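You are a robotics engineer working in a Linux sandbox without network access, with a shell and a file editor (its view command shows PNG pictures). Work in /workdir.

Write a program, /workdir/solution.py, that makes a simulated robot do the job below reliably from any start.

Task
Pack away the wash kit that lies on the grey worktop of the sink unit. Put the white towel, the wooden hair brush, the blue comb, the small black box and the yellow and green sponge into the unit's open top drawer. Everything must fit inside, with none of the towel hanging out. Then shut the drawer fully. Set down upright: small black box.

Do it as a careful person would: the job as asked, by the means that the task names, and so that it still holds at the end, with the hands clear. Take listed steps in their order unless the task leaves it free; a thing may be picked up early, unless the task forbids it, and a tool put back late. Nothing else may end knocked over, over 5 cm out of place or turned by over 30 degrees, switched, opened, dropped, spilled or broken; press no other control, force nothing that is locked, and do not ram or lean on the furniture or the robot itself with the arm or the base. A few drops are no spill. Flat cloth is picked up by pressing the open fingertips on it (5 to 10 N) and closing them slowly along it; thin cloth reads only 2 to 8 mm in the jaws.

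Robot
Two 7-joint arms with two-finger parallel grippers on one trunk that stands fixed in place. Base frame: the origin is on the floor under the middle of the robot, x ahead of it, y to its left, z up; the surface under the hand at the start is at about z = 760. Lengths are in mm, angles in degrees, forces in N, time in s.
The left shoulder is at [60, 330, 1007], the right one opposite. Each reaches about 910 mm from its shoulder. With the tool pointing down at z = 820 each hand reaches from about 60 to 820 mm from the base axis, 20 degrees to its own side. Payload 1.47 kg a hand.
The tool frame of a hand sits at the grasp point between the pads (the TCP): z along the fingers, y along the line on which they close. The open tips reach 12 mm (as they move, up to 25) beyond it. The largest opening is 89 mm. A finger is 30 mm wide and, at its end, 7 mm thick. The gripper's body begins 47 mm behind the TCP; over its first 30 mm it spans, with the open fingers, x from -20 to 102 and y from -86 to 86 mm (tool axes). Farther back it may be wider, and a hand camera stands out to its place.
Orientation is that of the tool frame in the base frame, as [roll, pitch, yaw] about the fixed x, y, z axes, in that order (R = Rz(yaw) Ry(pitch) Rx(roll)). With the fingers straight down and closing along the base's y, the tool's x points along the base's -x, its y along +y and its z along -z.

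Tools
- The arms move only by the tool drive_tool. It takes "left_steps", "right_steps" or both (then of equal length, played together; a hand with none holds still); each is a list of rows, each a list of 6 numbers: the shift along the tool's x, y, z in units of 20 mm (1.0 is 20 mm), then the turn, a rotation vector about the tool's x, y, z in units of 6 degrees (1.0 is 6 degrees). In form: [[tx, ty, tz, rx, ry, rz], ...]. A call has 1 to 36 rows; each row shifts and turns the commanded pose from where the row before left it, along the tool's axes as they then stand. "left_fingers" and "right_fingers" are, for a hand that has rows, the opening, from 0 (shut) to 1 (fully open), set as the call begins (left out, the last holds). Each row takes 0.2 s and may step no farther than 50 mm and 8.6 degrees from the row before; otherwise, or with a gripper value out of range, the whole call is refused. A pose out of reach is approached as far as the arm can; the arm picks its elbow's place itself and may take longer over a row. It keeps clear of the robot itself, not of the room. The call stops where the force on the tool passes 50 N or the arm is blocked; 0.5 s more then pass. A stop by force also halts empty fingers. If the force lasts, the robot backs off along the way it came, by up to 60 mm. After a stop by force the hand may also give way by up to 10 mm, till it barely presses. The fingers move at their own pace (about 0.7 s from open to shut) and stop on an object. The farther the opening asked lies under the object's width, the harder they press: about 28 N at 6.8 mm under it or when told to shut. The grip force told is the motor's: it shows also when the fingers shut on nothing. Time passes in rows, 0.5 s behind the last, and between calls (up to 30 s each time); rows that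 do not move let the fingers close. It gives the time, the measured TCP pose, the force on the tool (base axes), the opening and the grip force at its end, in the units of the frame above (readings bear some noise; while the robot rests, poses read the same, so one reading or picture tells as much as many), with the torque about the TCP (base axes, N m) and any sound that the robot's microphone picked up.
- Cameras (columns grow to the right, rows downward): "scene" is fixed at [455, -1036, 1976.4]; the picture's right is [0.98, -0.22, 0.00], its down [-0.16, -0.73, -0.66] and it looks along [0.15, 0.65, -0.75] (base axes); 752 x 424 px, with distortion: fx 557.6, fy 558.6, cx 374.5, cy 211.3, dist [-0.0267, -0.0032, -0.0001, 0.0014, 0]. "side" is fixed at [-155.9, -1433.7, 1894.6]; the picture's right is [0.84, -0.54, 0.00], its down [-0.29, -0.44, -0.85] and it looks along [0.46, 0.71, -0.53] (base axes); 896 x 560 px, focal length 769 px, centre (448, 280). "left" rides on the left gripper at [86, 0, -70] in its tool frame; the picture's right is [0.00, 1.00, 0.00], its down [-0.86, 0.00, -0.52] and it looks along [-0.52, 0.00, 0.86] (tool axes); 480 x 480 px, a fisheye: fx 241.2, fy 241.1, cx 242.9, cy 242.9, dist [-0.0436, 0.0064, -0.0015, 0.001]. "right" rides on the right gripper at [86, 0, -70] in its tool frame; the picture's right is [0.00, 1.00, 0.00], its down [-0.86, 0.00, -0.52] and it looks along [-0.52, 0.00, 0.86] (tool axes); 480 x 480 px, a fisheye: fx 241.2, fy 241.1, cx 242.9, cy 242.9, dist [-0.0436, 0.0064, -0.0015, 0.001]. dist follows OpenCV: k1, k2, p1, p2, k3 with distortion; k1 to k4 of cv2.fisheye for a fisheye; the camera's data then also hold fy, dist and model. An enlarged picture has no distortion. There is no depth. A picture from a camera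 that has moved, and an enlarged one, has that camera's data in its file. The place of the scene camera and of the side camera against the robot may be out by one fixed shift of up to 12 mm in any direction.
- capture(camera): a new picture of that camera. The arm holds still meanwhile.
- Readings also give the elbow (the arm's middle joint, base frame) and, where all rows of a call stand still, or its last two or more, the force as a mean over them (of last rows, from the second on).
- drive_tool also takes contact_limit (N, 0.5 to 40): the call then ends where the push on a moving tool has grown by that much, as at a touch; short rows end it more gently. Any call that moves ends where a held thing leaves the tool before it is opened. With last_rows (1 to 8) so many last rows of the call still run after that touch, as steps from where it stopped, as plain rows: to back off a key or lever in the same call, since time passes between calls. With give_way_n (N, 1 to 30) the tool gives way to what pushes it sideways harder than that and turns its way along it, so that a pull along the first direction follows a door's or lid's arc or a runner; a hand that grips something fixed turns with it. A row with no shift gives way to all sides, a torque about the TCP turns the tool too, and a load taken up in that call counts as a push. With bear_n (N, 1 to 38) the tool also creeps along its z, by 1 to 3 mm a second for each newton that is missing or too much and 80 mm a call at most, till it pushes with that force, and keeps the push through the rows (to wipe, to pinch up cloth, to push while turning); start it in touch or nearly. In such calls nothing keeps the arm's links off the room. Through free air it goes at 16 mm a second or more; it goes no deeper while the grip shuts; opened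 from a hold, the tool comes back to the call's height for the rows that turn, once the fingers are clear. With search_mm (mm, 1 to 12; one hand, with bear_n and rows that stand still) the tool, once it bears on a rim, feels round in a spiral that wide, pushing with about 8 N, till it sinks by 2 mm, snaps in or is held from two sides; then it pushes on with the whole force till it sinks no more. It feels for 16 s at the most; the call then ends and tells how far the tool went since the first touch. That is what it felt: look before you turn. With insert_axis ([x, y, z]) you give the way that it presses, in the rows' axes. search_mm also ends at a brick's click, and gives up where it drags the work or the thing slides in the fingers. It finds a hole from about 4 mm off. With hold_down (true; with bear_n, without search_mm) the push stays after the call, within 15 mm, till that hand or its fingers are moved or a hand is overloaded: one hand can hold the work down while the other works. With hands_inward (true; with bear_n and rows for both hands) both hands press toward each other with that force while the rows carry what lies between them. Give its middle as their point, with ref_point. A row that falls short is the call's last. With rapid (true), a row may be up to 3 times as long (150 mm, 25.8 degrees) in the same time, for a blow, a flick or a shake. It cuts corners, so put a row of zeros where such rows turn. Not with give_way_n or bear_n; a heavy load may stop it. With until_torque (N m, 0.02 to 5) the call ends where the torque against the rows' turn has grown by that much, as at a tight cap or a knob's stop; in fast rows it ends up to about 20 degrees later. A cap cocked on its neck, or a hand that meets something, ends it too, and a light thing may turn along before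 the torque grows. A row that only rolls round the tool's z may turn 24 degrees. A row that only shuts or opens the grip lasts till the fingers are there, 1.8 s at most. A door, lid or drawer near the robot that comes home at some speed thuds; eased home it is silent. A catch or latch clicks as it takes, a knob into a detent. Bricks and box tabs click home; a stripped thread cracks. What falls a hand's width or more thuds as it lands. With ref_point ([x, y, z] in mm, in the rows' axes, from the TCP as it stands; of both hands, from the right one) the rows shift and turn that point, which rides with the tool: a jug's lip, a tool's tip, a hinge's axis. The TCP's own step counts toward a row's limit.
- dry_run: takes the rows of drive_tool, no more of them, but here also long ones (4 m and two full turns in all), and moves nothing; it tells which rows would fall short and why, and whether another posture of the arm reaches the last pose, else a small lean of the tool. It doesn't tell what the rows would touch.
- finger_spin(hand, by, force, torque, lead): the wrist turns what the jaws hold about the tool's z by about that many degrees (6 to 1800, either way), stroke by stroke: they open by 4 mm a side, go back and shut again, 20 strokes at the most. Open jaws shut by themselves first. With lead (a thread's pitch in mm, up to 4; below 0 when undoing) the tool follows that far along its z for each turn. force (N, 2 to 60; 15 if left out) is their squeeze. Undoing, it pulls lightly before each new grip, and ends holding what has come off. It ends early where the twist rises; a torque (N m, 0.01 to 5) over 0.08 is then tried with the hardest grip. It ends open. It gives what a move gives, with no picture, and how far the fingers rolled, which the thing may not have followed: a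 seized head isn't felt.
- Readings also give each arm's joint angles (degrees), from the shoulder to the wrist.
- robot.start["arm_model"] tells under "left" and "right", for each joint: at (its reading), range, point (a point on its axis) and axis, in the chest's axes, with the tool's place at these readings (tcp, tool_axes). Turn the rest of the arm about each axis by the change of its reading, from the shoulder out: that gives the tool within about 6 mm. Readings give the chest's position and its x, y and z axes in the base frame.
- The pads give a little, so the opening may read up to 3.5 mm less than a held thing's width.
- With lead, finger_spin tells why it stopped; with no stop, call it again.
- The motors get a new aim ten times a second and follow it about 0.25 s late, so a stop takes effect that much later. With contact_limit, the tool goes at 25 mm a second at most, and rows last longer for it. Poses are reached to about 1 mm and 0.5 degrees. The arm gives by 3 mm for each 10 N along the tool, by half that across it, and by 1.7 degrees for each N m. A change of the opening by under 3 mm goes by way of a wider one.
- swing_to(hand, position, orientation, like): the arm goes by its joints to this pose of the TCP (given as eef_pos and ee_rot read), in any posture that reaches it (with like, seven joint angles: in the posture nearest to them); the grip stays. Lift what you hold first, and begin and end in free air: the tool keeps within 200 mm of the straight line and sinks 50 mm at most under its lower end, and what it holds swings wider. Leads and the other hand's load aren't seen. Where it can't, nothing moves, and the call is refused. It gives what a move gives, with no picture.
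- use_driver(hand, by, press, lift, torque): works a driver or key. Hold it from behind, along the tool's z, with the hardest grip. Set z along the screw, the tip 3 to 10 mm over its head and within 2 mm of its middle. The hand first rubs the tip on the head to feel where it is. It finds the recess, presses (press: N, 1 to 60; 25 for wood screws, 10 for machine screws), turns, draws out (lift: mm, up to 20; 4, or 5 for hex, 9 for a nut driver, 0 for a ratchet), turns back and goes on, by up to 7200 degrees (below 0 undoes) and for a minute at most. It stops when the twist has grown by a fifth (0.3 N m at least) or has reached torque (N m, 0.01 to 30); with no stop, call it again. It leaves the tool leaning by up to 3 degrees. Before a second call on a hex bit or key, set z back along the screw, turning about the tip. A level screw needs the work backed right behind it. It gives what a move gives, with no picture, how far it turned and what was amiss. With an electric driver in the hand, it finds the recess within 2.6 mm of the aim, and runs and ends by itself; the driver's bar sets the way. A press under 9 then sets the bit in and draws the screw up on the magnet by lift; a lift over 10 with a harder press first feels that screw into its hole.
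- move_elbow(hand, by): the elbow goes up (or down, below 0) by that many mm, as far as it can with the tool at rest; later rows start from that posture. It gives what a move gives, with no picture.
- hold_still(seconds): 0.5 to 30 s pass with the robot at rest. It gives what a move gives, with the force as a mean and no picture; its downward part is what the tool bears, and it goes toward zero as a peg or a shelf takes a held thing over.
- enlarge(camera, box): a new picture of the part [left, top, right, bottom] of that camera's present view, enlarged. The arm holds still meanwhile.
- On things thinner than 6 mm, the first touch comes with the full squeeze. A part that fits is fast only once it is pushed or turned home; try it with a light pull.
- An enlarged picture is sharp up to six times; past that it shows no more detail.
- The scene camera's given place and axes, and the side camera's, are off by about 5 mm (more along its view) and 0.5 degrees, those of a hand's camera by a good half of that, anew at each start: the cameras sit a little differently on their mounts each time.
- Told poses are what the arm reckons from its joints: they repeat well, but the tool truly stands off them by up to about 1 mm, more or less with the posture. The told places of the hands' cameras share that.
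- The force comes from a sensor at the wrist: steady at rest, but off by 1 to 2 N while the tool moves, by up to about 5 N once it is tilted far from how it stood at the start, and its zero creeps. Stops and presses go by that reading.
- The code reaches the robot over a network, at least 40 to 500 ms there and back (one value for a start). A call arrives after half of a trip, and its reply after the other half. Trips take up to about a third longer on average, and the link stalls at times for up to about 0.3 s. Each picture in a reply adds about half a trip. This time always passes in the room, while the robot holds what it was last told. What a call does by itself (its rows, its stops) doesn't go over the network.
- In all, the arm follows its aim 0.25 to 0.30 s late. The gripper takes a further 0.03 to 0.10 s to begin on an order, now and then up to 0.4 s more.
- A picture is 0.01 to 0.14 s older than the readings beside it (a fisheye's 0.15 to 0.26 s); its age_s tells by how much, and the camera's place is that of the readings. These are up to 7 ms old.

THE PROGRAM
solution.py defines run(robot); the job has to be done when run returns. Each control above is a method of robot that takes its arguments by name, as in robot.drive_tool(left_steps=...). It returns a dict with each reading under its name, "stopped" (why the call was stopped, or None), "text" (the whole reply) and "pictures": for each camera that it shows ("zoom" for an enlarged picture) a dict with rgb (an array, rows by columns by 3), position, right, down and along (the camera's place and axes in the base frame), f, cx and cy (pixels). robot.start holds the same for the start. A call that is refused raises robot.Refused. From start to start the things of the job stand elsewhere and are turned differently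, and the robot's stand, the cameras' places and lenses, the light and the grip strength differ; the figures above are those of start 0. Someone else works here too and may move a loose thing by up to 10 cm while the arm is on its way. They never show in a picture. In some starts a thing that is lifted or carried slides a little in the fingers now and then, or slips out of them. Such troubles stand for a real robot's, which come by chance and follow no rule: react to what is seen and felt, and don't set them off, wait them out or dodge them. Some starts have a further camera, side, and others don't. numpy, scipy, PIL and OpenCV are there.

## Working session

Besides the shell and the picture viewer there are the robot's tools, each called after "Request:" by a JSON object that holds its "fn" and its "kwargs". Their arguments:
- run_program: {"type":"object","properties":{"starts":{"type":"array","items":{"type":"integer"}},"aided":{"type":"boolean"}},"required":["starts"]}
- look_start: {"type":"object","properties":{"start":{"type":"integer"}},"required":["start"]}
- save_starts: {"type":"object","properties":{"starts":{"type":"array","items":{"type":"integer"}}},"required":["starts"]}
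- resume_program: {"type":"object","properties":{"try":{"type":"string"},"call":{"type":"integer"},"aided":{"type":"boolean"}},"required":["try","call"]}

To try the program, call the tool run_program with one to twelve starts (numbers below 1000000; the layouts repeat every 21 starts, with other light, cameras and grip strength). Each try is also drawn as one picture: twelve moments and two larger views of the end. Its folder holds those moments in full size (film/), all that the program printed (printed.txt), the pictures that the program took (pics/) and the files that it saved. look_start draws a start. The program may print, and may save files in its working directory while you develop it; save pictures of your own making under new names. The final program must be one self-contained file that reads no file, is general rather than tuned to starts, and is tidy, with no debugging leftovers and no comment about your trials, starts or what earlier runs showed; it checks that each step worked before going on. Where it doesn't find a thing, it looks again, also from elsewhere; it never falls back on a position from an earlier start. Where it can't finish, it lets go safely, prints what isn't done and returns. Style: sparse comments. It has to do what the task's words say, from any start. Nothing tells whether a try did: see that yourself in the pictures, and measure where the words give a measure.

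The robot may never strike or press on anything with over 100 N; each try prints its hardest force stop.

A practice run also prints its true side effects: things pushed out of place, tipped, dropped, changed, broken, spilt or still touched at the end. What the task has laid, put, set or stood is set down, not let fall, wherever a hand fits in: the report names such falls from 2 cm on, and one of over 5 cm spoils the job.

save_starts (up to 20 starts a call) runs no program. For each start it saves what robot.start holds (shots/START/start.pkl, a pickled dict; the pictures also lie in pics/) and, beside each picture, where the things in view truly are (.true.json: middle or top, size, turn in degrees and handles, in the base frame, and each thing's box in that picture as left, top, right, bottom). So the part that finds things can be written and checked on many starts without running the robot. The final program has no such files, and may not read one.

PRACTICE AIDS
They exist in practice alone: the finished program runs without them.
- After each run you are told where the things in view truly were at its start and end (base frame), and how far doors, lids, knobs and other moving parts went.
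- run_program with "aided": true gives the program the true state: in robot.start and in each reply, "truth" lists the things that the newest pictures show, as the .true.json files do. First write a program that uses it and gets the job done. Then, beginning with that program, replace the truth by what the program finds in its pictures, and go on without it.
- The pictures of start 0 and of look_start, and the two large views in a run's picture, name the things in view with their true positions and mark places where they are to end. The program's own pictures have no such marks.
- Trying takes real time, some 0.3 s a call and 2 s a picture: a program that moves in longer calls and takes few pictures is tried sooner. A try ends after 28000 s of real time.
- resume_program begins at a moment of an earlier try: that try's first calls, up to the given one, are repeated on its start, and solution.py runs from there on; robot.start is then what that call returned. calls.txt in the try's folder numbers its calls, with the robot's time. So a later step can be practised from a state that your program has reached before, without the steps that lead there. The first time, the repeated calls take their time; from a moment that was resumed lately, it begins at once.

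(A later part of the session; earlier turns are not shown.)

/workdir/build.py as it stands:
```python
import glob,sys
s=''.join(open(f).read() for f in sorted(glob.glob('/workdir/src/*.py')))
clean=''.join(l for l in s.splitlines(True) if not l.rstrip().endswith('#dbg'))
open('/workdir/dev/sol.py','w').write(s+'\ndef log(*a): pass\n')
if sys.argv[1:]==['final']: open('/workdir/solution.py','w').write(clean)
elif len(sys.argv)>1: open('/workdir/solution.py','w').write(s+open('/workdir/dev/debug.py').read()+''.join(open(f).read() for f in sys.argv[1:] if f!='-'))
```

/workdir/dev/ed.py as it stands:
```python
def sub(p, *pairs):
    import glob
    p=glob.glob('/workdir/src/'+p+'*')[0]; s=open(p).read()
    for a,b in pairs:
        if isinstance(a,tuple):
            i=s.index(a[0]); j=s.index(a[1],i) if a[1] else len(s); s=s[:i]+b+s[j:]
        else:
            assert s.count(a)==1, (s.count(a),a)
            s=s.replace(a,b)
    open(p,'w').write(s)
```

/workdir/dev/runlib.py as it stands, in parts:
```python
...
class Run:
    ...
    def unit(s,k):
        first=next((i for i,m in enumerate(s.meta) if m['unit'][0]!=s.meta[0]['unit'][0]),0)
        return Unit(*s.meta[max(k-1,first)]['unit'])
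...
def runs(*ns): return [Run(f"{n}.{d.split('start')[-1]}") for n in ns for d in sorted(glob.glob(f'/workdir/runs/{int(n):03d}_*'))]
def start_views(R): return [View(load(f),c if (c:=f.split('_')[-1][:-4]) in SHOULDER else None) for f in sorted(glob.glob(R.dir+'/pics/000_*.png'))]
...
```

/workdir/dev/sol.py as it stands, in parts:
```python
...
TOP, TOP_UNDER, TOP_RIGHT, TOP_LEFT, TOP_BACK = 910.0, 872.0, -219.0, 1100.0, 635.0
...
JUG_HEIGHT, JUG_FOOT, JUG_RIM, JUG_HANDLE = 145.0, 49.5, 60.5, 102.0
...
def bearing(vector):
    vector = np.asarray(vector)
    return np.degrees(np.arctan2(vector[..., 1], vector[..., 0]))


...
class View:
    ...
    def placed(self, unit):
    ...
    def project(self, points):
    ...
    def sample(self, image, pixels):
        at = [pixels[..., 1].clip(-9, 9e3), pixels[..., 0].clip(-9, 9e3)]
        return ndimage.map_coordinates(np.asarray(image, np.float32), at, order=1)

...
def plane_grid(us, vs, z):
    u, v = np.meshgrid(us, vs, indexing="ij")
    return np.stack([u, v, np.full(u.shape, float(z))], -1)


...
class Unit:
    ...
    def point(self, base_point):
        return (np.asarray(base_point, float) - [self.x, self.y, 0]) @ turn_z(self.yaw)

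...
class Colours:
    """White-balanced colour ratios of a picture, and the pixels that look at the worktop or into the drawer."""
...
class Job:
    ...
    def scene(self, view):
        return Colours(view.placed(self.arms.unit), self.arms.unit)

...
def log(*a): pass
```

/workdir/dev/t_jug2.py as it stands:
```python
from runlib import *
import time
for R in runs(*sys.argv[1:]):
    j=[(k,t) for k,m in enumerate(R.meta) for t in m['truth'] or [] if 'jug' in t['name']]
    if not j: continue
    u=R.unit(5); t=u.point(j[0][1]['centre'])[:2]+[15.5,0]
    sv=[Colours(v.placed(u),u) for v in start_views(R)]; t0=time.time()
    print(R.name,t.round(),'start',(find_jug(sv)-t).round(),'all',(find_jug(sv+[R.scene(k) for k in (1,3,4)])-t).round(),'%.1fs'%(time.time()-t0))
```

Request:
{"fn": "run_program", "kwargs": {"starts": [53,65,68,69,70,72,73,75,77,78,79,82], "aided": true}}

```text
start 53: the program ran to its end; ended at 323 s after 180 calls; force stops 0; side effects: none; picture: runs/023_start53/film.png
truly, at the start (base frame, mm): white neck towel middle [898.0, 196.0, 913.0], its own corners [[708.0, 151.0, 920.0], [826.0, 22.0, 913.0], [1072.0, 246.0, 920.0], [954.0, 374.0, 913.0]], 100% lying open; top wash unit drawer inside top [581.0, 43.0, 760.0], turned -45.0 degrees; wooden hair brush middle [670.0, 203.0, 928.0], turned -115.0 degrees; comb middle [592.0, 284.0, 912.0], turned -150.0 degrees; sponge middle [460.0, 310.0, 926.0]; small black box middle [633.0, 456.0, 930.0], turned 89.0 degrees; top wash unit drawer middle [535.0, -2.0, 780.0], slid to 350.0 (shut 0.0, open 475.0)
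truly, at the end (base frame, mm): white neck towel middle [894.0, 327.0, 781.0], its own corners [[799.0, 239.0, 761.0], [873.0, 299.0, 762.0], [948.0, 359.0, 763.0], [877.0, 315.0, 762.0]], 27% lying open; wooden hair brush middle [755.0, 150.0, 778.0], turned 137.0 degrees; comb middle [812.0, 214.0, 764.0], turned 135.0 degrees; sponge middle [708.0, 305.0, 776.0]; small black box middle [648.0, 253.0, 779.0], turned 135.0 degrees; top wash unit drawer middle [783.0, 245.0, 780.0], slid to -0.0 (shut 0.0, open 475.0); second wash unit drawer middle [783.0, 245.0, 636.0], slid to 0.0 (shut 0.0, open 475.0)
truly, parts that move: top wash unit drawer slides from 0 (shut) to 475 (open) mm: 350 at the start, -0 to 350 on the way, -0 at the end; second wash unit drawer slides from 0 (shut) to 475 (open) mm: 0 at the start, 0 to 0 on the way, 0 at the end; third wash unit drawer slides from 0 (shut) to 475 (open) mm: 0 at the start, 0 to 0 on the way, 0 at the end; tap lever turns from 0 (shut) to 40 (open) degrees: -0 at the start, -0 to -0 on the way, -0 at the end; right wash unit sink cupboard door turns from 0 (shut) to 94 (open) degrees: 0 at the start, 0 to 0 on the way, 0 at the end
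The wash kit is packed and the drawer is shut.

start 65: the program ran to its end; ended at 377 s after 203 calls; force stops 0; side effects: none; picture: runs/023_start65/film.png
truly, at the start (base frame, mm): white neck towel middle [898.0, 196.0, 913.0], its own corners [[708.0, 151.0, 920.0], [826.0, 22.0, 913.0], [1072.0, 246.0, 920.0], [954.0, 374.0, 913.0]], 100% lying open; top wash unit drawer inside top [581.0, 43.0, 760.0], turned -45.0 degrees; wooden hair brush middle [784.0, 312.0, 928.0], turned -126.0 degrees; comb middle [588.0, 200.0, 912.0], turned 97.0 degrees; sponge middle [703.0, 416.0, 926.0]; small black box middle [539.0, 441.0, 930.0], turned 162.0 degrees; top wash unit drawer middle [535.0, -2.0, 780.0], slid to 350.0 (shut 0.0, open 475.0)
truly, at the end (base frame, mm): white neck towel middle [884.0, 316.0, 778.0], its own corners [[761.0, 325.0, 768.0], [860.0, 227.0, 765.0], [926.0, 348.0, 762.0], [838.0, 289.0, 762.0]], 36% lying open; wooden hair brush middle [750.0, 147.0, 778.0], turned 133.0 degrees; comb middle [817.0, 206.0, 761.0], turned 135.0 degrees; sponge middle [706.0, 304.0, 776.0]; small black box middle [648.0, 251.0, 779.0], turned 135.0 degrees; top wash unit drawer middle [782.0, 245.0, 780.0], slid to 0.0 (shut 0.0, open 475.0); second wash unit drawer middle [782.0, 245.0, 636.0], slid to 0.0 (shut 0.0, open 475.0)
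truly, parts that move: top wash unit drawer slides from 0 (shut) to 475 (open) mm: 350 at the start, -0 to 350 on the way, 0 at the end; second wash unit drawer slides from 0 (shut) to 475 (open) mm: 0 at the start, 0 to 0 on the way, 0 at the end; third wash unit drawer slides from 0 (shut) to 475 (open) mm: 0 at the start, 0 to 0 on the way, 0 at the end; tap lever turns from 0 (shut) to 40 (open) degrees: -0 at the start, -0 to -0 on the way, -0 at the end; tap spout turns from 0 (shut) to 60 (open) degrees: 0 at the start, 0 to 0 on the way, 0 at the end; right wash unit sink cupboard door turns from 0 (shut) to 94 (open) degrees: 0 at the start, 0 to 0 on the way, 0 at the end
The wash kit is packed and the drawer is shut.

start 68: the program ran to its end; ended at 311 s after 172 calls; force stops 0; side effects: none; picture: runs/023_start68/film.png
truly, at the start (base frame, mm): white neck towel middle [898.0, 196.0, 913.0], its own corners [[708.0, 151.0, 920.0], [826.0, 22.0, 913.0], [1072.0, 246.0, 920.0], [954.0, 374.0, 913.0]], 100% lying open; top wash unit drawer inside top [581.0, 43.0, 760.0], turned -45.0 degrees; wooden hair brush middle [727.0, 25.0, 928.0], turned 139.0 degrees; comb middle [732.0, 324.0, 912.0], turned 173.0 degrees; sponge middle [475.0, 380.0, 927.0]; small black box middle [638.0, 219.0, 930.0], turned -112.0 degrees; top wash unit drawer middle [535.0, -2.0, 780.0], slid to 350.0 (shut 0.0, open 475.0)
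truly, at the end (base frame, mm): white neck towel middle [888.0, 328.0, 776.0], its own corners [[769.0, 365.0, 768.0], [860.0, 264.0, 769.0], [920.0, 378.0, 762.0], [833.0, 284.0, 762.0]], 37% lying open; wooden hair brush middle [746.0, 141.0, 778.0], turned 102.0 degrees; comb middle [791.0, 234.0, 761.0], turned 137.0 degrees; sponge middle [714.0, 311.0, 778.0]; small black box middle [649.0, 254.0, 779.0], turned -135.0 degrees; top wash unit drawer middle [782.0, 245.0, 780.0], slid to -0.0 (shut 0.0, open 475.0); second wash unit drawer middle [782.0, 245.0, 636.0], slid to 0.0 (shut 0.0, open 475.0)
truly, parts that move: top wash unit drawer slides from 0 (shut) to 475 (open) mm: 350 at the start, -0 to 350 on the way, -0 at the end; second wash unit drawer slides from 0 (shut) to 475 (open) mm: 0 at the start, 0 to 0 on the way, 0 at the end; third wash unit drawer slides from 0 (shut) to 475 (open) mm: 0 at the start, 0 to 0 on the way, 0 at the end; right wash unit sink cupboard door turns from 0 (shut) to 94 (open) degrees: 0 at the start, 0 to 0 on the way, 0 at the end
The wash kit is packed and the drawer is shut.

start 69: the program ran to its end; ended at 390 s after 214 calls; force stops 0; side effects: none; picture: runs/023_start69/film.png
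truly, at the start (base frame, mm): white neck towel middle [898.0, 196.0, 913.0], its own corners [[708.0, 151.0, 920.0], [826.0, 22.0, 913.0], [1072.0, 246.0, 920.0], [954.0, 374.0, 913.0]], 100% lying open; top wash unit drawer inside top [581.0, 43.0, 760.0], turned -45.0 degrees; wooden hair brush middle [708.0, 77.0, 928.0], turned -34.0 degrees; comb middle [594.0, 314.0, 912.0], turned -179.0 degrees; sponge middle [498.0, 406.0, 926.0]; small black box middle [807.0, 446.0, 930.0], turned 67.0 degrees; top wash unit drawer middle [535.0, -2.0, 780.0], slid to 350.0 (shut 0.0, open 475.0)
truly, at the end (base frame, mm): white neck towel middle [856.0, 363.0, 778.0], its own corners [[791.0, 256.0, 761.0], [895.0, 276.0, 762.0], [873.0, 419.0, 762.0], [834.0, 314.0, 762.0]], 31% lying open; wooden hair brush middle [748.0, 134.0, 778.0], turned -75.0 degrees; comb middle [817.0, 208.0, 764.0], turned 135.0 degrees; sponge middle [705.0, 304.0, 776.0]; small black box middle [648.0, 253.0, 779.0], turned -45.0 degrees; top wash unit drawer middle [782.0, 245.0, 780.0], slid to -0.0 (shut 0.0, open 475.0); second wash unit drawer middle [782.0, 245.0, 636.0], slid to 0.0 (shut 0.0, open 475.0)
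truly, parts that move: top wash unit drawer slides from 0 (shut) to 475 (open) mm: 350 at the start, -0 to 350 on the way, -0 at the end; second wash unit drawer slides from 0 (shut) to 475 (open) mm: 0 at the start, 0 to 0 on the way, 0 at the end; third wash unit drawer slides from 0 (shut) to 475 (open) mm: 0 at the start, 0 to 0 on the way, 0 at the end; right wash unit sink cupboard door turns from 0 (shut) to 94 (open) degrees: 0 at the start, 0 to 0 on the way, 0 at the end
The wash kit is packed and the drawer is shut.

start 70: the program ran to its end; ended at 383 s after 201 calls; force stops 0; side effects: none; picture: runs/023_start70/film.png
truly, at the start (base frame, mm): white neck towel middle [898.0, 196.0, 913.0], its own corners [[708.0, 151.0, 920.0], [826.0, 22.0, 913.0], [1072.0, 246.0, 920.0], [954.0, 374.0, 913.0]], 100% lying open; top wash unit drawer inside top [581.0, 43.0, 760.0], turned -45.0 degrees; wooden hair brush middle [743.0, 312.0, 928.0], turned 29.0 degrees; comb middle [543.0, 231.0, 912.0], turned 19.0 degrees; sponge middle [444.0, 307.0, 926.0]; small black box middle [622.0, 419.0, 930.0], turned 123.0 degrees; top wash unit drawer middle [535.0, -2.0, 780.0], slid to 350.0 (shut 0.0, open 475.0)
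truly, at the end (base frame, mm): white neck towel middle [881.0, 331.0, 779.0], its own corners [[760.0, 272.0, 762.0], [887.0, 269.0, 762.0], [914.0, 371.0, 762.0], [860.0, 296.0, 762.0]], 26% lying open; wooden hair brush middle [751.0, 137.0, 778.0], turned -14.0 degrees; comb middle [810.0, 200.0, 761.0], turned -15.0 degrees; sponge middle [707.0, 304.0, 776.0]; small black box middle [650.0, 253.0, 779.0], turned 45.0 degrees; top wash unit drawer middle [782.0, 245.0, 780.0], slid to 0.0 (shut 0.0, open 475.0); second wash unit drawer middle [782.0, 245.0, 636.0], slid to 0.0 (shut 0.0, open 475.0)
truly, parts that move: top wash unit drawer slides from 0 (shut) to 475 (open) mm: 350 at the start, -0 to 350 on the way, 0 at the end; second wash unit drawer slides from 0 (shut) to 475 (open) mm: 0 at the start, 0 to 0 on the way, 0 at the end; third wash unit drawer slides from 0 (shut) to 475 (open) mm: 0 at the start, 0 to 0 on the way, 0 at the end; tap lever turns from 0 (shut) to 40 (open) degrees: -0 at the start, -0 to -0 on the way, -0 at the end
The wash kit is packed and the drawer is shut.

start 72: the program ran to its end; ended at 338 s after 187 calls; force stops 0; side effects: none; picture: runs/023_start72/film.png
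truly, at the start (base frame, mm): white neck towel middle [898.0, 196.0, 913.0], its own corners [[708.0, 151.0, 920.0], [826.0, 22.0, 913.0], [1072.0, 246.0, 920.0], [954.0, 374.0, 913.0]], 100% lying open; top wash unit drawer inside top [581.0, 43.0, 760.0], turned -45.0 degrees; wooden hair brush middle [671.0, 204.0, 928.0], turned -135.0 degrees; comb middle [577.0, 248.0, 912.0], turned 72.0 degrees; sponge middle [424.0, 318.0, 926.0]; small black box middle [498.0, 410.0, 930.0], turned 83.0 degrees; top wash unit drawer middle [535.0, -2.0, 780.0], slid to 350.0 (shut 0.0, open 475.0)
truly, at the end (base frame, mm): white neck towel middle [888.0, 328.0, 776.0], its own corners [[764.0, 287.0, 769.0], [866.0, 291.0, 770.0], [947.0, 383.0, 764.0], [820.0, 307.0, 765.0]], 39% lying open; wooden hair brush middle [753.0, 149.0, 778.0], turned 136.0 degrees; comb middle [818.0, 208.0, 761.0], turned -45.0 degrees; sponge middle [707.0, 305.0, 776.0]; small black box middle [638.0, 265.0, 779.0], turned 45.0 degrees; top wash unit drawer middle [782.0, 245.0, 780.0], slid to 0.0 (shut 0.0, open 475.0); second wash unit drawer middle [782.0, 245.0, 636.0], slid to 0.0 (shut 0.0, open 475.0)
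truly, parts that move: top wash unit drawer slides from 0 (shut) to 475 (open) mm: 350 at the start, -0 to 350 on the way, 0 at the end; second wash unit drawer slides from 0 (shut) to 475 (open) mm: 0 at the start, 0 to 0 on the way, 0 at the end; third wash unit drawer slides from 0 (shut) to 475 (open) mm: 0 at the start, 0 to 0 on the way, 0 at the end; right wash unit sink cupboard door turns from 0 (shut) to 94 (open) degrees: 0 at the start, 0 to 0 on the way, 0 at the end
The wash kit is packed and the drawer is shut.

start 73: the program ran to its end; ended at 353 s after 204 calls; force stops 0; side effects: none; picture: runs/023_start73/film.png
truly, at the start (base frame, mm): white neck towel middle [898.0, 196.0, 913.0], its own corners [[708.0, 151.0, 920.0], [826.0, 22.0, 913.0], [1072.0, 246.0, 920.0], [954.0, 374.0, 913.0]], 100% lying open; top wash unit drawer inside top [581.0, 43.0, 760.0], turned -45.0 degrees; wooden hair brush middle [634.0, 192.0, 928.0], turned 71.0 degrees; comb middle [520.0, 307.0, 912.0], turned 134.0 degrees; sponge middle [691.0, 394.0, 926.0]; small black box middle [576.0, 514.0, 930.0], turned 34.0 degrees; top wash unit drawer middle [535.0, -2.0, 780.0], slid to 350.0 (shut 0.0, open 475.0)
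truly, at the end (base frame, mm): white neck towel middle [863.0, 355.0, 781.0], its own corners [[769.0, 270.0, 762.0], [885.0, 273.0, 762.0], [892.0, 415.0, 764.0], [866.0, 306.0, 762.0]], 28% lying open; wooden hair brush middle [697.0, 150.0, 778.0], turned 134.0 degrees; comb middle [804.0, 194.0, 761.0], turned 135.0 degrees; sponge middle [707.0, 305.0, 776.0]; small black box middle [644.0, 259.0, 779.0], turned -45.0 degrees; top wash unit drawer middle [783.0, 245.0, 780.0], slid to 0.0 (shut 0.0, open 475.0); second wash unit drawer middle [783.0, 245.0, 636.0], slid to 0.0 (shut 0.0, open 475.0)
truly, parts that move: top wash unit drawer slides from 0 (shut) to 475 (open) mm: 350 at the start, -0 to 350 on the way, 0 at the end; second wash unit drawer slides from 0 (shut) to 475 (open) mm: 0 at the start, 0 to 0 on the way, 0 at the end; third wash unit drawer slides from 0 (shut) to 475 (open) mm: 0 at the start, 0 to 0 on the way, 0 at the end; tap lever turns from 0 (shut) to 40 (open) degrees: -0 at the start, -0 to -0 on the way, -0 at the end; tap spout turns from 0 (shut) to 60 (open) degrees: 0 at the start, 0 to 0 on the way, 0 at the end; right wash unit sink cupboard door turns from 0 (shut) to 94 (open) degrees: 0 at the start, 0 to 0 on the way, 0 at the end
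The wash kit is packed and the drawer is shut.

start 75: the program ran to its end; ended at 441 s after 237 calls; force stops 0; side effects: none; picture: runs/023_start75/film.png
truly, at the start (base frame, mm): white neck towel middle [874.0, -496.0, 913.0], its own corners [[707.0, -394.0, 920.0], [699.0, -569.0, 913.0], [1032.0, -584.0, 920.0], [1039.0, -410.0, 913.0]], 100% lying open; top wash unit drawer inside top [541.0, -380.0, 760.0], turned -90.0 degrees; wooden hair brush middle [644.0, -455.0, 928.0], turned 85.0 degrees; comb middle [719.0, -235.0, 912.0], turned -15.0 degrees; sponge middle [669.0, -125.0, 926.0]; small black box middle [883.0, -330.0, 930.0], turned 169.0 degrees; top wash unit drawer middle [477.0, -380.0, 780.0], slid to 350.0 (shut 0.0, open 475.0)
truly, at the end (base frame, mm): white neck towel middle [926.0, -414.0, 776.0], its own corners [[905.0, -325.0, 776.0], [832.0, -465.0, 762.0], [924.0, -489.0, 767.0], [927.0, -325.0, 764.0]], 37% lying open; wooden hair brush middle [737.0, -425.0, 778.0], turned 88.0 degrees; comb middle [807.0, -433.0, 761.0], turned 89.0 degrees; sponge middle [815.0, -286.0, 776.0]; small black box middle [717.0, -278.0, 779.0], turned 120.0 degrees; top wash unit drawer middle [827.0, -380.0, 780.0], slid to -0.0 (shut 0.0, open 475.0); second wash unit drawer middle [827.0, -380.0, 636.0], slid to 0.0 (shut 0.0, open 475.0)
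truly, parts that move: top wash unit drawer slides from 0 (shut) to 475 (open) mm: 350 at the start, -0 to 350 on the way, -0 at the end; second wash unit drawer slides from 0 (shut) to 475 (open) mm: 0 at the start, 0 to 0 on the way, 0 at the end; third wash unit drawer slides from 0 (shut) to 475 (open) mm: 0 at the start, 0 to 0 on the way, 0 at the end
The wash kit is packed and the drawer is shut.

start 77: the program ran to its end; ended at 416 s after 183 calls; force stops 0; side effects: none; picture: runs/023_start77/film.png
truly, at the start (base frame, mm): white neck towel middle [898.0, 196.0, 913.0], its own corners [[708.0, 151.0, 920.0], [826.0, 22.0, 913.0], [1072.0, 246.0, 920.0], [954.0, 374.0, 913.0]], 100% lying open; top wash unit drawer inside top [581.0, 43.0, 760.0], turned -45.0 degrees; wooden hair brush middle [709.0, 303.0, 928.0], turned 135.0 degrees; comb middle [576.0, 236.0, 912.0], turned 30.0 degrees; sponge middle [450.0, 301.0, 926.0]; small black box middle [510.0, 445.0, 930.0], turned -100.0 degrees; top wash unit drawer middle [535.0, -2.0, 780.0], slid to 350.0 (shut 0.0, open 475.0)
truly, at the end (base frame, mm): white neck towel middle [887.0, 326.0, 779.0], its own corners [[764.0, 335.0, 772.0], [882.0, 279.0, 774.0], [933.0, 353.0, 762.0], [839.0, 297.0, 762.0]], 32% lying open; wooden hair brush middle [753.0, 147.0, 778.0], turned 133.0 degrees; comb middle [818.0, 206.0, 761.0], turned -45.0 degrees; sponge middle [709.0, 303.0, 776.0]; small black box middle [650.0, 252.0, 779.0], turned 135.0 degrees; top wash unit drawer middle [783.0, 245.0, 780.0], slid to 0.0 (shut 0.0, open 475.0); second wash unit drawer middle [783.0, 245.0, 636.0], slid to 0.0 (shut 0.0, open 475.0)
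truly, parts that move: top wash unit drawer slides from 0 (shut) to 475 (open) mm: 350 at the start, -0 to 350 on the way, 0 at the end; tap lever turns from 0 (shut) to 40 (open) degrees: -0 at the start, -0 to -0 on the way, -0 at the end; tap spout turns from 0 (shut) to 60 (open) degrees: 0 at the start, 0 to 0 on the way, 0 at the end; second wash unit drawer slides from 0 (shut) to 475 (open) mm: 0 at the start, 0 to 0 on the way, 0 at the end; third wash unit drawer slides from 0 (shut) to 475 (open) mm: 0 at the start, 0 to 0 on the way, 0 at the end; right wash unit sink cupboard door turns from 0 (shut) to 94 (open) degrees: 0 at the start, 0 to 0 on the way, 0 at the end
The wash kit is packed and the drawer is shut.

start 78: the program ran to its end; ended at 271 s after 138 calls; force stops 0; side effects: none; picture: runs/023_start78/film.png
truly, at the start (base frame, mm): white neck towel middle [898.0, 196.0, 913.0], its own corners [[708.0, 151.0, 920.0], [826.0, 22.0, 913.0], [1072.0, 246.0, 920.0], [954.0, 374.0, 913.0]], 100% lying open; top wash unit drawer inside top [581.0, 43.0, 760.0], turned -45.0 degrees; wooden hair brush middle [745.0, 371.0, 928.0], turned -124.0 degrees; comb middle [648.0, 96.0, 912.0], turned 111.0 degrees; sponge middle [508.0, 412.0, 926.0]; small black box middle [694.0, 241.0, 930.0], turned 125.0 degrees; top wash unit drawer middle [535.0, -2.0, 780.0], slid to 350.0 (shut 0.0, open 475.0)
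truly, at the end (base frame, mm): white neck towel middle [898.0, 196.0, 913.0], its own corners [[708.0, 151.0, 920.0], [826.0, 22.0, 913.0], [1072.0, 246.0, 920.0], [954.0, 374.0, 913.0]], 100% lying open; top wash unit drawer inside top [581.0, 43.0, 760.0], turned -45.0 degrees; wooden hair brush middle [502.0, -103.0, 778.0], turned 107.0 degrees; comb middle [554.0, -35.0, 761.0], turned -45.0 degrees; sponge middle [459.0, 60.0, 776.0]; small black box middle [404.0, 4.0, 779.0], turned -45.0 degrees; top wash unit drawer middle [535.0, -2.0, 780.0], slid to 350.0 (shut 0.0, open 475.0)
truly, parts that move: top wash unit drawer slides from 0 (shut) to 475 (open) mm: 350 at the start, 350 to 350 on the way, 350 at the end; second wash unit drawer slides from 0 (shut) to 475 (open) mm: 0 at the start, 0 to 0 on the way, 0 at the end
Trouble: the towel is out of reach
Trouble: the towel is out of reach
Trouble: the towel is out of reach
Not done: the towel is not packed; the drawer is not shut

start 79: the program ran to its end; ended at 328 s after 191 calls; force stops 0; side effects: none; picture: runs/023_start79/film.png
truly, at the start (base frame, mm): white neck towel middle [898.0, 196.0, 913.0], its own corners [[708.0, 151.0, 920.0], [826.0, 22.0, 913.0], [1072.0, 246.0, 920.0], [954.0, 374.0, 913.0]], 100% lying open; top wash unit drawer inside top [581.0, 43.0, 760.0], turned -45.0 degrees; wooden hair brush middle [764.0, 343.0, 928.0], turned 171.0 degrees; comb middle [656.0, 86.0, 912.0], turned -33.0 degrees; sponge middle [439.0, 316.0, 926.0]; small black box middle [633.0, 261.0, 930.0], turned -38.0 degrees; top wash unit drawer middle [535.0, -2.0, 780.0], slid to 350.0 (shut 0.0, open 475.0)
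truly, at the end (base frame, mm): white neck towel middle [886.0, 341.0, 780.0], its own corners [[761.0, 331.0, 775.0], [896.0, 285.0, 771.0], [928.0, 373.0, 762.0], [834.0, 315.0, 762.0]], 32% lying open; wooden hair brush middle [746.0, 141.0, 778.0], turned 102.0 degrees; comb middle [804.0, 235.0, 761.0], turned -46.0 degrees; sponge middle [705.0, 304.0, 778.0]; small black box middle [647.0, 253.0, 779.0], turned -45.0 degrees; top wash unit drawer middle [782.0, 245.0, 780.0], slid to -0.0 (shut 0.0, open 475.0); second wash unit drawer middle [782.0, 245.0, 636.0], slid to 0.0 (shut 0.0, open 475.0)
truly, parts that move: top wash unit drawer slides from 0 (shut) to 475 (open) mm: 350 at the start, -0 to 350 on the way, -0 at the end; second wash unit drawer slides from 0 (shut) to 475 (open) mm: 0 at the start, 0 to 0 on the way, 0 at the end; third wash unit drawer slides from 0 (shut) to 475 (open) mm: 0 at the start, 0 to 0 on the way, 0 at the end; right wash unit sink cupboard door turns from 0 (shut) to 94 (open) degrees: 0 at the start, 0 to 0 on the way, 0 at the end
The wash kit is packed and the drawer is shut.

start 82: the program ran to its end; ended at 345 s after 201 calls; force stops 0; side effects: none; picture: runs/023_start82/film.png
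truly, at the start (base frame, mm): white neck towel middle [924.0, -496.0, 913.0], its own corners [[757.0, -394.0, 920.0], [749.0, -569.0, 913.0], [1082.0, -584.0, 920.0], [1089.0, -410.0, 913.0]], 100% lying open; top wash unit drawer inside top [591.0, -380.0, 760.0], turned -90.0 degrees; wooden hair brush middle [775.0, -330.0, 928.0], turned -180.0 degrees; comb middle [713.0, -240.0, 912.0], turned -180.0 degrees; sponge middle [702.0, -113.0, 926.0]; small black box middle [827.0, -94.0, 930.0], turned -10.0 degrees; top wash unit drawer middle [527.0, -380.0, 780.0], slid to 350.0 (shut 0.0, open 475.0)
truly, at the end (base frame, mm): white neck towel middle [965.0, -385.0, 782.0], its own corners [[891.0, -357.0, 785.0], [912.0, -428.0, 772.0], [960.0, -456.0, 763.0], [961.0, -319.0, 762.0]], 26% lying open; wooden hair brush middle [788.0, -430.0, 778.0], turned 91.0 degrees; comb middle [863.0, -433.0, 761.0], turned -90.0 degrees; sponge middle [863.0, -290.0, 776.0]; small black box middle [786.0, -282.0, 779.0], turned -90.0 degrees; top wash unit drawer middle [877.0, -380.0, 780.0], slid to 0.0 (shut 0.0, open 475.0); second wash unit drawer middle [877.0, -380.0, 636.0], slid to 0.0 (shut 0.0, open 475.0)
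truly, parts that move: top wash unit drawer slides from 0 (shut) to 475 (open) mm: 350 at the start, -0 to 350 on the way, 0 at the end; second wash unit drawer slides from 0 (shut) to 475 (open) mm: 0 at the start, 0 to 0 on the way, 0 at the end; third wash unit drawer slides from 0 (shut) to 475 (open) mm: 0 at the start, 0 to 0 on the way, 0 at the end
The wash kit is packed and the drawer is shut.
```

```bash
cd /workdir/dev; ./L 23.78 200 | head -24; ./L 23.78 200 | grep -E "towel|heap|feasible"; python3 runlib.py 23.78 2 3 4
```

```text
  0.0 unit (604 67 45 351) 398 86
  0.0 park right 1
 16.8 elbow (77 -45 -26 104 -20 117 -131) (38 -36 -10 105 -6.8 111 -153)
 30.2 unit (608 70 45 351) 669 81 (-18 -15 57 -2.0 0.5 1.8)
 30.2 jug (184 -75)
 30.2 seen#4 comb(49 -11 65) e2.1 d(2 -1 -1) | box(185 59 172) e2.7 d(3 -2 2)
 30.2 seen#4 brush(269 107 193) e2.9 d(4 -0 2) | comb(47 -8.5 66) e4.8 d(1 1 -0) | box(184 61 169) e1.5 d(2 1 -1) | sponge(173 314 216) e2.7 d(2 2 0)
 30.2 seen#4 comb(51 -10 62) e4.6 d(5 -0 -4) | box(183 61 -9.9) e1.9 d(1 0 0)
 30.2 towel patch 59 95
 43.3 seen#5 brush(268 108 189) e1.9 d(3 0 -2) | box(183 61 170) e1.8 d(1 1 0) | sponge(174 313 36) e2.1 d(3 0 0)
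 47.9 move brush (276 109 943 9.0 10 0.0) 75 65 (-182 -17 793 -120 10 0.0) 5
 58.2 grip brush (-0.6 0.0 1.6 -0.1 0.2 0.2) 49 28 (0.3 -0.1 -0.1)
 68.2 carried (-183 -16 912 -120 10 -0.1) 49 28 (-0.2 -0.1 -0.7) None
 68.2 held brush (-3.7 -1.9 0.9) tilt 0
 76.7 lower 1.1 (-0.4 -0.3 0.4) 49 stopped in row 9 (left hand): the force on the tool changed by as much
 80.2 seen#8 brush(-178 -13 63) e2.3 d(-2 -6 1)
 85.8 seen#9 brush(-192 -5.8 76) e3.3 d(-16 1 14) | comb(48 -11 66) e1.3 d(1 -1 -0)
 90.2 move comb (58 12 934 -114 0.0 0.0) 66 12 (3.0 20 934 0.0 0.0 0.0) 4
100.2 lower -1.3 (-0.4 0.2 0.8) 66 stopped in row 9 (left hand): the force on the tool changed by as much
103.5 grip comb (-0.1 0.3 0.2 0.2 -0.3 0.0) 40 27 (-0.4 -0.4 0.3)
109.8 carried (2.8 20 947 0.0 -0.1 -0.1) 40 28 (-0.5 0.2 -0.1) None
109.8 held comb (-0.3 0.6 4.3) tilt 4
112.1 lower 4.9 (-0.1 -0.1 0.3) 0.0 stopped in row 5 (left hand): the force on the tool changed by as much
115.9 seen#12 comb(32 5.2 5.4) e1.8 d(3 0 0) | box(185 61 171) e3.0 d(3 1 1)
 30.2 towel patch 59 95
270.8 heap 18 ((-263 -151) (-131 149)) False
```

View /workdir/pics/m.png

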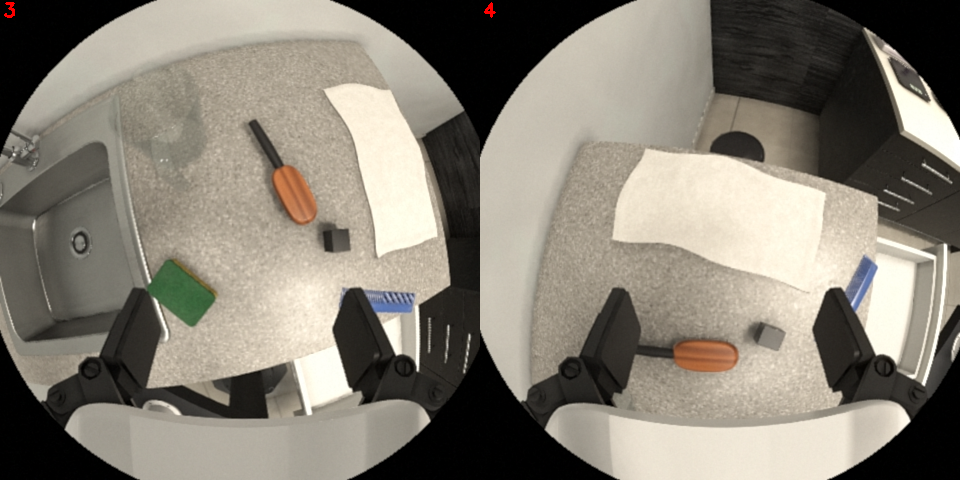

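```bash
cd /workdir/dev && cat > t_jug3.py <<'E'
from runlib import *
import sol,os
def match(scene, grid, band, mode):
    view = scene.view
    green = cv2.GaussianBlur(scene.green - scene.red, (0, 0), 1.1)
    bright = cv2.GaussianBlur(scene.bright,(0,0),1.5)
    usable = ndimage.binary_erosion(view.clear & (scene.tint < 0.16) & (scene.bright > np.log(45)), iterations=3)
    towards, flare = view.origin - grid, (JUG_RIM - JUG_FOOT) / JUG_HEIGHT
    tangent = np.arccos(((JUG_FOOT + flare * towards[..., 2]) / np.linalg.norm(towards[..., :2], axis=-1)).clip(-1, 1))
    total = 0
    for height, share in [(h, s) for h in range(10, 136, 25) for s in (-1, 1)] + [(0, s) for s in (-0.6, -0.3, 0, 0.3, 0.6)]:
        way = np.radians(bearing(towards)) + share * tangent
        way = np.stack([np.cos(way), np.sin(way), 0 * way], -1)
        inner, outer = (view.project(grid + [0, 0, height] + way * (JUG_FOOT + flare * height + d)) for d in (-band, band))
        step = (view.sample(green, inner) - view.sample(green, outer)).clip(-0.05, 0.05)
        db=view.sample(bright, inner) - view.sample(bright, outer)
        if mode==1: step=step*(db<0.12)
        if mode==2: step=step*(np.abs(db)<0.2)
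        if mode==3: step=step*(db<0.08)*(db>-0.3)
        total = total + step * (view.sample(usable, inner) > 0.99) * (view.sample(usable, outer) > 0.99)
    return ndimage.gaussian_filter(total, 1)
grid = plane_grid(np.arange(60, TOP_BACK - 45, 8.0), np.arange(TOP_RIGHT + 50, 400, 8.0), TOP)
for R in runs(*sys.argv[1:]):
    j=[(k,t) for k,m in enumerate(R.meta) for t in m['truth'] or [] if 'jug' in t['name']]
    if not j: continue
    u=R.unit(5); t=u.point(j[0][1]['centre'])[:2]+[15.5,0]
    S=[Colours(v.placed(u),u) for v in start_views(R)]+[R.scene(k) for k in (1,3,4)]
    near=np.linalg.norm(grid[...,:2]-t,axis=-1); out=[]
    for mode in range(4):
        M=[match(s,grid,13,mode) for s in S]
        for sel in (M,[m for m,s in zip(M,S) if s.view.hand]):
            T=sum(sel); out.append('%.2f/%.2f'%(T[near<20].max(),T[near>70].max()))
        out.append('|')
    print(R.name,*out,flush=True)
E
(python3 t_jug3.py 23 > /tmp/c1.txt & python3 t_jug3.py 19 16 12 > /tmp/c2.txt; wait); cat /tmp/c1.txt /tmp/c2.txt
```

```text
23.53 1.17/0.51 0.58/0.31 | 1.13/0.42 0.57/0.29 | 1.10/0.46 0.56/0.32 | 1.12/0.43 0.57/0.29 |
23.65 1.19/0.62 0.57/0.45 | 1.18/0.56 0.57/0.27 | 1.06/0.50 0.55/0.26 | 1.18/0.56 0.57/0.26 |
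23.68 1.12/0.52 0.52/0.27 | 1.07/0.33 0.52/0.25 | 0.94/0.38 0.43/0.27 | 1.06/0.33 0.52/0.25 |
23.69 1.15/0.56 0.58/0.30 | 1.11/0.45 0.58/0.28 | 1.02/0.50 0.50/0.30 | 1.10/0.44 0.58/0.29 |
23.70 1.11/0.54 0.58/0.29 | 1.05/0.42 0.57/0.28 | 1.05/0.49 0.56/0.29 | 1.04/0.41 0.57/0.27 |
23.72 1.32/0.54 0.65/0.39 | 1.30/0.47 0.64/0.23 | 1.18/0.48 0.60/0.27 | 1.30/0.46 0.64/0.24 |
23.73 1.22/0.58 0.68/0.29 | 1.22/0.51 0.68/0.26 | 1.06/0.58 0.59/0.27 | 1.21/0.50 0.68/0.26 |
23.75 1.10/0.55 0.67/0.32 | 1.06/0.37 0.66/0.29 | 0.99/0.35 0.62/0.28 | 1.06/0.33 0.66/0.28 |
23.77 1.20/0.69 0.65/0.24 | 1.17/0.65 0.65/0.21 | 1.13/0.61 0.62/0.24 | 1.17/0.65 0.65/0.21 |
23.78 1.07/1.16 0.58/1.02 | 1.04/0.33 0.58/0.29 | 0.94/0.45 0.52/0.38 | 1.04/0.32 0.58/0.24 |
23.79 1.31/0.45 0.65/0.24 | 1.25/0.39 0.65/0.24 | 1.15/0.42 0.57/0.23 | 1.25/0.37 0.65/0.24 |
23.82 1.42/0.85 0.74/0.49 | 1.39/0.77 0.72/0.45 | 1.27/0.53 0.62/0.38 | 1.38/0.60 0.72/0.36 |
19.43 1.04/0.64 0.57/0.30 | 1.03/0.47 0.57/0.25 | 0.92/0.44 0.51/0.25 | 1.02/0.47 0.56/0.25 |
19.45 1.00/0.33 0.69/0.22 | 1.00/0.32 0.69/0.22 | 0.94/0.29 0.65/0.19 | 1.00/0.31 0.69/0.22 |
19.50 1.20/0.50 0.58/0.21 | 1.18/0.42 0.57/0.18 | 1.15/0.46 0.55/0.19 | 1.17/0.40 0.57/0.17 |
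19.53 1.17/0.52 0.58/0.32 | 1.13/0.43 0.57/0.29 | 1.11/0.47 0.55/0.32 | 1.13/0.42 0.56/0.28 |
19.55 1.19/0.63 0.67/0.29 | 1.15/0.57 0.64/0.27 | 1.11/0.58 0.62/0.26 | 1.15/0.55 0.63/0.27 |
19.59 1.09/0.63 0.57/0.25 | 1.09/0.53 0.56/0.25 | 0.98/0.61 0.51/0.24 | 1.09/0.54 0.56/0.25 |
16.0 1.14/0.60 0.68/0.42 | 1.14/0.50 0.68/0.27 | 0.91/0.48 0.51/0.26 | 1.13/0.51 0.67/0.27 |
16.12 1.35/0.75 0.77/0.37 | 1.33/0.64 0.76/0.29 | 1.27/0.61 0.72/0.37 | 1.33/0.67 0.76/0.32 |
16.4 0.89/0.48 0.61/0.29 | 0.89/0.42 0.61/0.29 | 0.74/0.43 0.52/0.28 | 0.89/0.42 0.60/0.29 |
12.11 1.23/0.46 0.59/0.26 | 1.20/0.47 0.58/0.26 | 1.05/0.46 0.49/0.27 | 1.19/0.47 0.58/0.24 |
12.12 1.35/0.76 0.76/0.38 | 1.32/0.65 0.75/0.31 | 1.26/0.63 0.71/0.38 | 1.31/0.68 0.74/0.33 |
12.13 1.02/0.43 0.67/0.26 | 0.97/0.37 0.64/0.26 | 0.93/0.36 0.62/0.25 | 0.96/0.36 0.63/0.26 |
12.17 0.97/0.53 0.43/0.26 | 0.96/0.49 0.43/0.25 | 0.83/0.52 0.36/0.25 | 0.95/0.45 0.43/0.25 |
12.19 1.42/0.48 0.76/0.38 | 1.40/0.42 0.74/0.30 | 1.31/0.45 0.67/0.32 | 1.38/0.40 0.73/0.26 |
12.4 0.90/0.48 0.61/0.29 | 0.90/0.42 0.61/0.29 | 0.73/0.44 0.52/0.28 | 0.90/0.42 0.61/0.28 |
12.5 1.25/0.42 0.65/0.27 | 1.21/0.41 0.64/0.27 | 1.13/0.41 0.57/0.29 | 1.20/0.41 0.64/0.28 |
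12.6 1.24/0.49 0.52/0.24 | 1.19/0.40 0.52/0.23 | 1.15/0.47 0.49/0.27 | 1.19/0.39 0.52/0.23 |
12.8 0.98/0.49 0.49/0.37 | 0.97/0.43 0.49/0.23 | 0.85/0.45 0.40/0.25 | 0.97/0.42 0.49/0.22 |
```

```bash
cd /workdir/dev && cat > /tmp/e.py <<'E'
from ed import sub
sub('40',('''    """For each place of the clear jug, how much greener the picture is inside its outline than outside."""''',
'''    """For each place of the clear jug, how much greener the picture is inside its outline, where it is about as bright."""'''),
("    green = cv2.GaussianBlur(scene.green - scene.red, (0, 0), 1.1)\n","    green, bright = (cv2.GaussianBlur(layer, (0, 0), 1.2) for layer in (scene.green - scene.red, scene.bright))\n"),
("""        step = (view.sample(green, inner) - view.sample(green, outer)).clip(-0.05, 0.05)
        total = total + step * (view.sample(usable, inner) > 0.99) * (view.sample(usable, outer) > 0.99)
""","""        greener, brighter = (view.sample(layer, inner) - view.sample(layer, outer) for layer in (green, bright))
        counts = (view.sample(usable, inner) > 0.99) & (view.sample(usable, outer) > 0.99) & (brighter > -0.3) & (brighter < 0.08)
        total = total + greener.clip(-0.05, 0.05) * counts
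"""))
E
PYTHONPATH=. python3 /tmp/e.py; cd .. && python3 build.py && cd dev && python3 t_jug2.py 23 | cut -d' ' -f1-3,7- ; for s in 53 65 68 69 70 72 73 75 77 79 82; do echo == $s; ./L 23.$s 150 | grep -E "not |no move|swing|approach|heap|tucked|pinched|held|lower|Trouble|push " | grep -v -E "lower -?[0-3]\.|held [a-z]+ \(-?[0-4]\.. -?[0-4]\.. -?[0-6]\..\) tilt (0|1|None)"; done
```

```text
23.53 [443. 264.] all [ 1. -3.] 0.7s
23.65 [544. 260.] 1.] all [2. 1.] 0.7s
23.68 [430. 262.] all [ 2. -1.] 0.8s
23.69 [431. 262.] all [ 1. -1.] 0.8s
23.70 [472. 311.] -2.] all [ 6. -2.] 1.0s
23.72 [409. 260.] 5.] all [1. 1.] 0.8s
23.73 [551. 261.] 2.] all [3. 0.] 0.8s
23.75 [403. 261.] all [1. 2.] 0.9s
23.77 [406. 261.] -0.] all [-0. -0.] 1.1s
23.78 [416. 260.] 3.] all [2. 1.] 1.3s
23.79 [443. 260.] all [1. 1.] 1.3s
23.82 [415. 262.] all [1. 1.] 0.8s
== 53
 51.3 pinched (270 -87 942 -54 30 -0.2) 51 (1.6 0.4 8.4)
 75.2 heap 19 ((-200 -73) (16 53)) False
 90.7 tucked (-34 -14 790 0.1 50 -0.1) (1.9 -0.9 0.4) None
 96.8 heap 14 ((-110 -76) (52 56)) False
110.5 tucked (-34 -31 789 0.2 50 -0.1) (1.9 -0.8 0.0) None
116.6 heap 13 ((-95 -79) (52 56)) False
284.3 heap 12 ((-77 -79) (52 53)) False
289.1 push left (-327 0.0 858 -90 0.0 30) 253 (74 40 -4.9 81 -25 74 34)
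311.9 push left (-85 140 790 -30 75 0.0) 109 (82 28 -20 142 -96 64 169)
== 65
 55.1 pinched (283 -76 942 -53 31 0.2) 51 (-0.9 0.4 8.0)
 80.3 heap 21 ((-182 -82) (19 86)) False
 96.2 tucked (-33 7.3 790 0.2 50 0.1) (-0.7 0.4 -0.9) None
102.8 heap 19 ((-86 -97) (52 77)) False
315.1 heap 19 ((-80 -97) (52 86)) False
345.0 push left (-328 0.0 858 -90 0.0 30) 253 (63 41 11 79 -34 78 39)
366.0 push left (-85 140 790 -30 75 0.0) 108 (61 27 1.4 142 -99 73 168)
== 68
 52.9 pinched (283 -75 942 -53 31 0.0) 53 (0.0 -0.7 8.3)
 78.0 heap 21 ((-182 -73) (22 95)) False
 93.2 tucked (-34 16 790 0.1 50 -0.1) (0.1 0.0 -0.5) None
 99.4 heap 17 ((-74 -85) (52 98)) False
266.3 lower 4.8 (-0.1 0.4 3.2) 42 stopped in row 7 (left hand): the force on the tool changed by as much
272.7 heap 17 ((-74 -88) (52 98)) False
277.7 push left (-328 0.0 858 -90 0.0 30) 253 (62 41 11 79 -35 78 39)
299.5 push left (-85 140 790 -30 75 0.0) 108 (60 26 1.9 142 -100 74 168)
== 69
 58.3 pinched (284 -75 940 -53 31 0.2) 53 (1.0 -0.4 8.6)
 83.5 heap 21 ((-203 -49) (25 95)) False
100.2 tucked (-33 29 788 0.0 50 0.2) (-0.8 -1.8 0.6) None
106.9 heap 14 ((-95 -58) (52 89)) False
124.1 not confirmed
345.6 heap 13 ((-77 -58) (52 89)) False
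357.4 push left (-328 0.0 858 -90 0.0 30) 253 (60 40 15 80 -37 79 41)
378.8 push left (-85 140 790 -30 75 0.0) 108 (59 27 3.0 142 -100 74 168)
== 70
 58.9 pinched (282 -76 941 -53 31 -0.4) 51 (0.4 -0.9 8.6)
 86.0 heap 19 ((-212 -70) (22 59)) False
103.4 tucked (-34 16 789 -0.1 50 -0.1) (1.2 0.9 -2.7) None
110.4 heap 13 ((-113 -73) (52 65)) False
127.0 tucked (-35 18 789 -0.3 50 0.1) (0.9 0.8 -2.5) None
133.9 heap 12 ((-101 -73) (49 62)) False
162.1 held brush (1.6 1.3 3.0) tilt 2
267.4 carried (-192 101 951 -90 -0.0 0.1) 0.0 23 (0.2 -0.2 -2.2) stopped in row 25 (left hand): the held thing left the tool; the commanded pose is no
342.5 heap 14 ((-152 -76) (52 62)) False
348.3 push left (-328 0.0 858 -90 0.0 30) 253 (52 44 28 78 -45 84 44)
371.2 push left (-85 140 790 -30 75 0.0) 109 (44 28 18 142 -103 80 167)
== 72
 55.2 pinched (285 -73 942 -53 31 0.6) 52 (0.1 0.8 7.6)
 79.6 heap 25 ((-194 -97) (13 62)) False
 95.6 tucked (-36 2.9 789 -0.0 50 0.1) (-0.4 0.1 0.3) None
102.0 heap 18 ((-86 -106) (52 65)) False
128.5 held brush (-0.7 -1.3 1.4) tilt 2
163.4 carried (72 103 945 15 -0.0 0.3) 0.0 21 (-0.7 0.1 -0.6) stopped in row 4 (left hand): the held thing left the tool; the commanded pose is now th
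251.4 held box (-15 0.3 12) tilt 1
258.4 lower 11 (-0.1 0.8 -0.1) 30 stopped in row 3 (left hand): the force on the tool changed by as much
300.1 heap 18 ((-89 -106) (52 62)) False
305.9 push left (-328 0.0 858 -90 0.0 30) 253 (56 42 20 79 -40 81 42)
326.8 push left (-84 140 790 -30 75 0.0) 108 (51 27 10 142 -102 77 168)
== 73
 51.3 pinched (283 -75 942 -53 30 0.0) 51 (0.5 0.1 7.6)
 75.0 heap 19 ((-191 -58) (22 68)) False
 90.3 tucked (-34 23 790 0.2 50 0.2) (0.4 0.1 -0.8) None
 96.3 heap 13 ((-92 -58) (52 71)) False
108.4 approach stopped (0.9 0.1 23 0.1 -0.0 -0.4) (-0.8 0.6 1.2)
145.1 lower 77 (-0.6 -0.1 -0.5) 0.0 stopped in row 11 (left hand): the held thing left the tool; the comma
148.3 no move brush
159.9 no move brush
294.0 heap 15 ((-269 -112) (-146 140)) False
320.6 push left (-327 0.0 858 -90 0.0 30) 253 (66 40 5.4 80 -31 77 38)
342.0 push left (-84 140 790 -30 75 0.0) 107 (69 27 -6.6 142 -99 70 168)
== 75
 59.4 pinched (283 -101 941 -11 31 -0.3) 72 (-0.3 0.7 9.0)
 85.0 heap 25 ((-207 -103) (-6.0 56)) False
100.4 tucked (-69 -17 789 -0.1 35 0.2) (0.7 -0.1 -1.3) None
105.8 heap 24 ((-111 -118) (51 59)) False
118.8 tucked (-68 -27 789 0.0 35 0.1) (0.7 0.3 -1.0) None
126.0 heap 23 ((-99 -121) (51 59)) False
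138.9 tucked (-69 -54 790 -0.2 35 -0.1) (0.7 -0.2 -0.7) None
144.3 heap 23 ((-102 -121) (51 62)) False
212.5 carried (30 40 947 -0.3 5.0 0.1) 0.0 23 (0.1 0.2 -0.2) stopped in row 10 (right hand): the held thing left the tool; the commanded pose is now t
307.6 carried (-192 101 921 90 -4.9 0.0) 0.0 22 (-0.1 -0.6 -0.1) stopped in row 21 (right hand): the held thing left the tool; the commanded pose is n
330.6 not confirmed
410.9 heap 35 ((-225 -151) (51 62)) False
418.1 push right (-337 -140 790 30 75 0.0) 360 (11 -51 -122 152 11 57 -139)
== 77
 97.6 pinched (283 -74 943 -53 31 0.2) 65 (-0.3 0.4 7.5)
126.0 heap 22 ((-178 -82) (23 83)) False
144.6 tucked (-34 6.9 787 0.4 50 -0.3) (-0.1 0.3 0.2) None
152.5 heap 16 ((-73 -100) (53 83)) False
373.6 heap 16 ((-73 -97) (50 83)) False
380.8 push left (-327 0.0 858 -90 0.0 30) 252 (54 42 24 80 -42 81 44)
404.1 push left (-84 140 790 -30 75 0.0) 107 (48 28 14 142 -102 79 168)
== 79
 57.3 pinched (283 -74 940 -53 31 0.1) 68 (1.5 1.1 7.7)
 81.4 heap 21 ((-182 -79) (25 80)) False
 96.2 tucked (-34 14 790 0.2 50 0.2) (0.6 2.3 1.1) None
102.3 heap 15 ((-56 -94) (52 83)) False
224.8 lower 43 (-0.2 0.4 -0.1) 0.0 stopped in row 17 (left hand): the held thing left the tool; the comma
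288.6 heap 15 ((-68 -97) (52 86)) False
293.9 push left (-328 0.0 858 -90 0.0 30) 253 (91 44 -29 80 -8.2 72 25)
314.5 push left (-85 140 790 -30 75 0.0) 108 (121 49 -58 142 -81 36 168)
== 82
 58.6 pinched (234 -100 942 -11 31 0.1) 62 (0.1 0.1 8.2)
 83.2 heap 20 ((-191 -79) (-14 77)) False
 96.7 tucked (-70 -3.3 789 -0.0 35 0.1) (0.1 0.3 -0.3) None
102.0 heap 19 ((-95 -85) (52 77)) False
180.2 lower 11 (0.3 0.0 0.1) 0.0 stopped in row 2 (right hand): the held thing left the tool; the comma
267.0 held box (1.1 0.7 4.4) tilt 2
300.2 held sponge (0.4 0.6 7.1) tilt None
315.6 heap 19 ((-98 -85) (52 77)) False
321.7 push right (-336 -140 790 30 75 0.0) 359 (-4.2 -92 -121 151 -39 57 -95)
```

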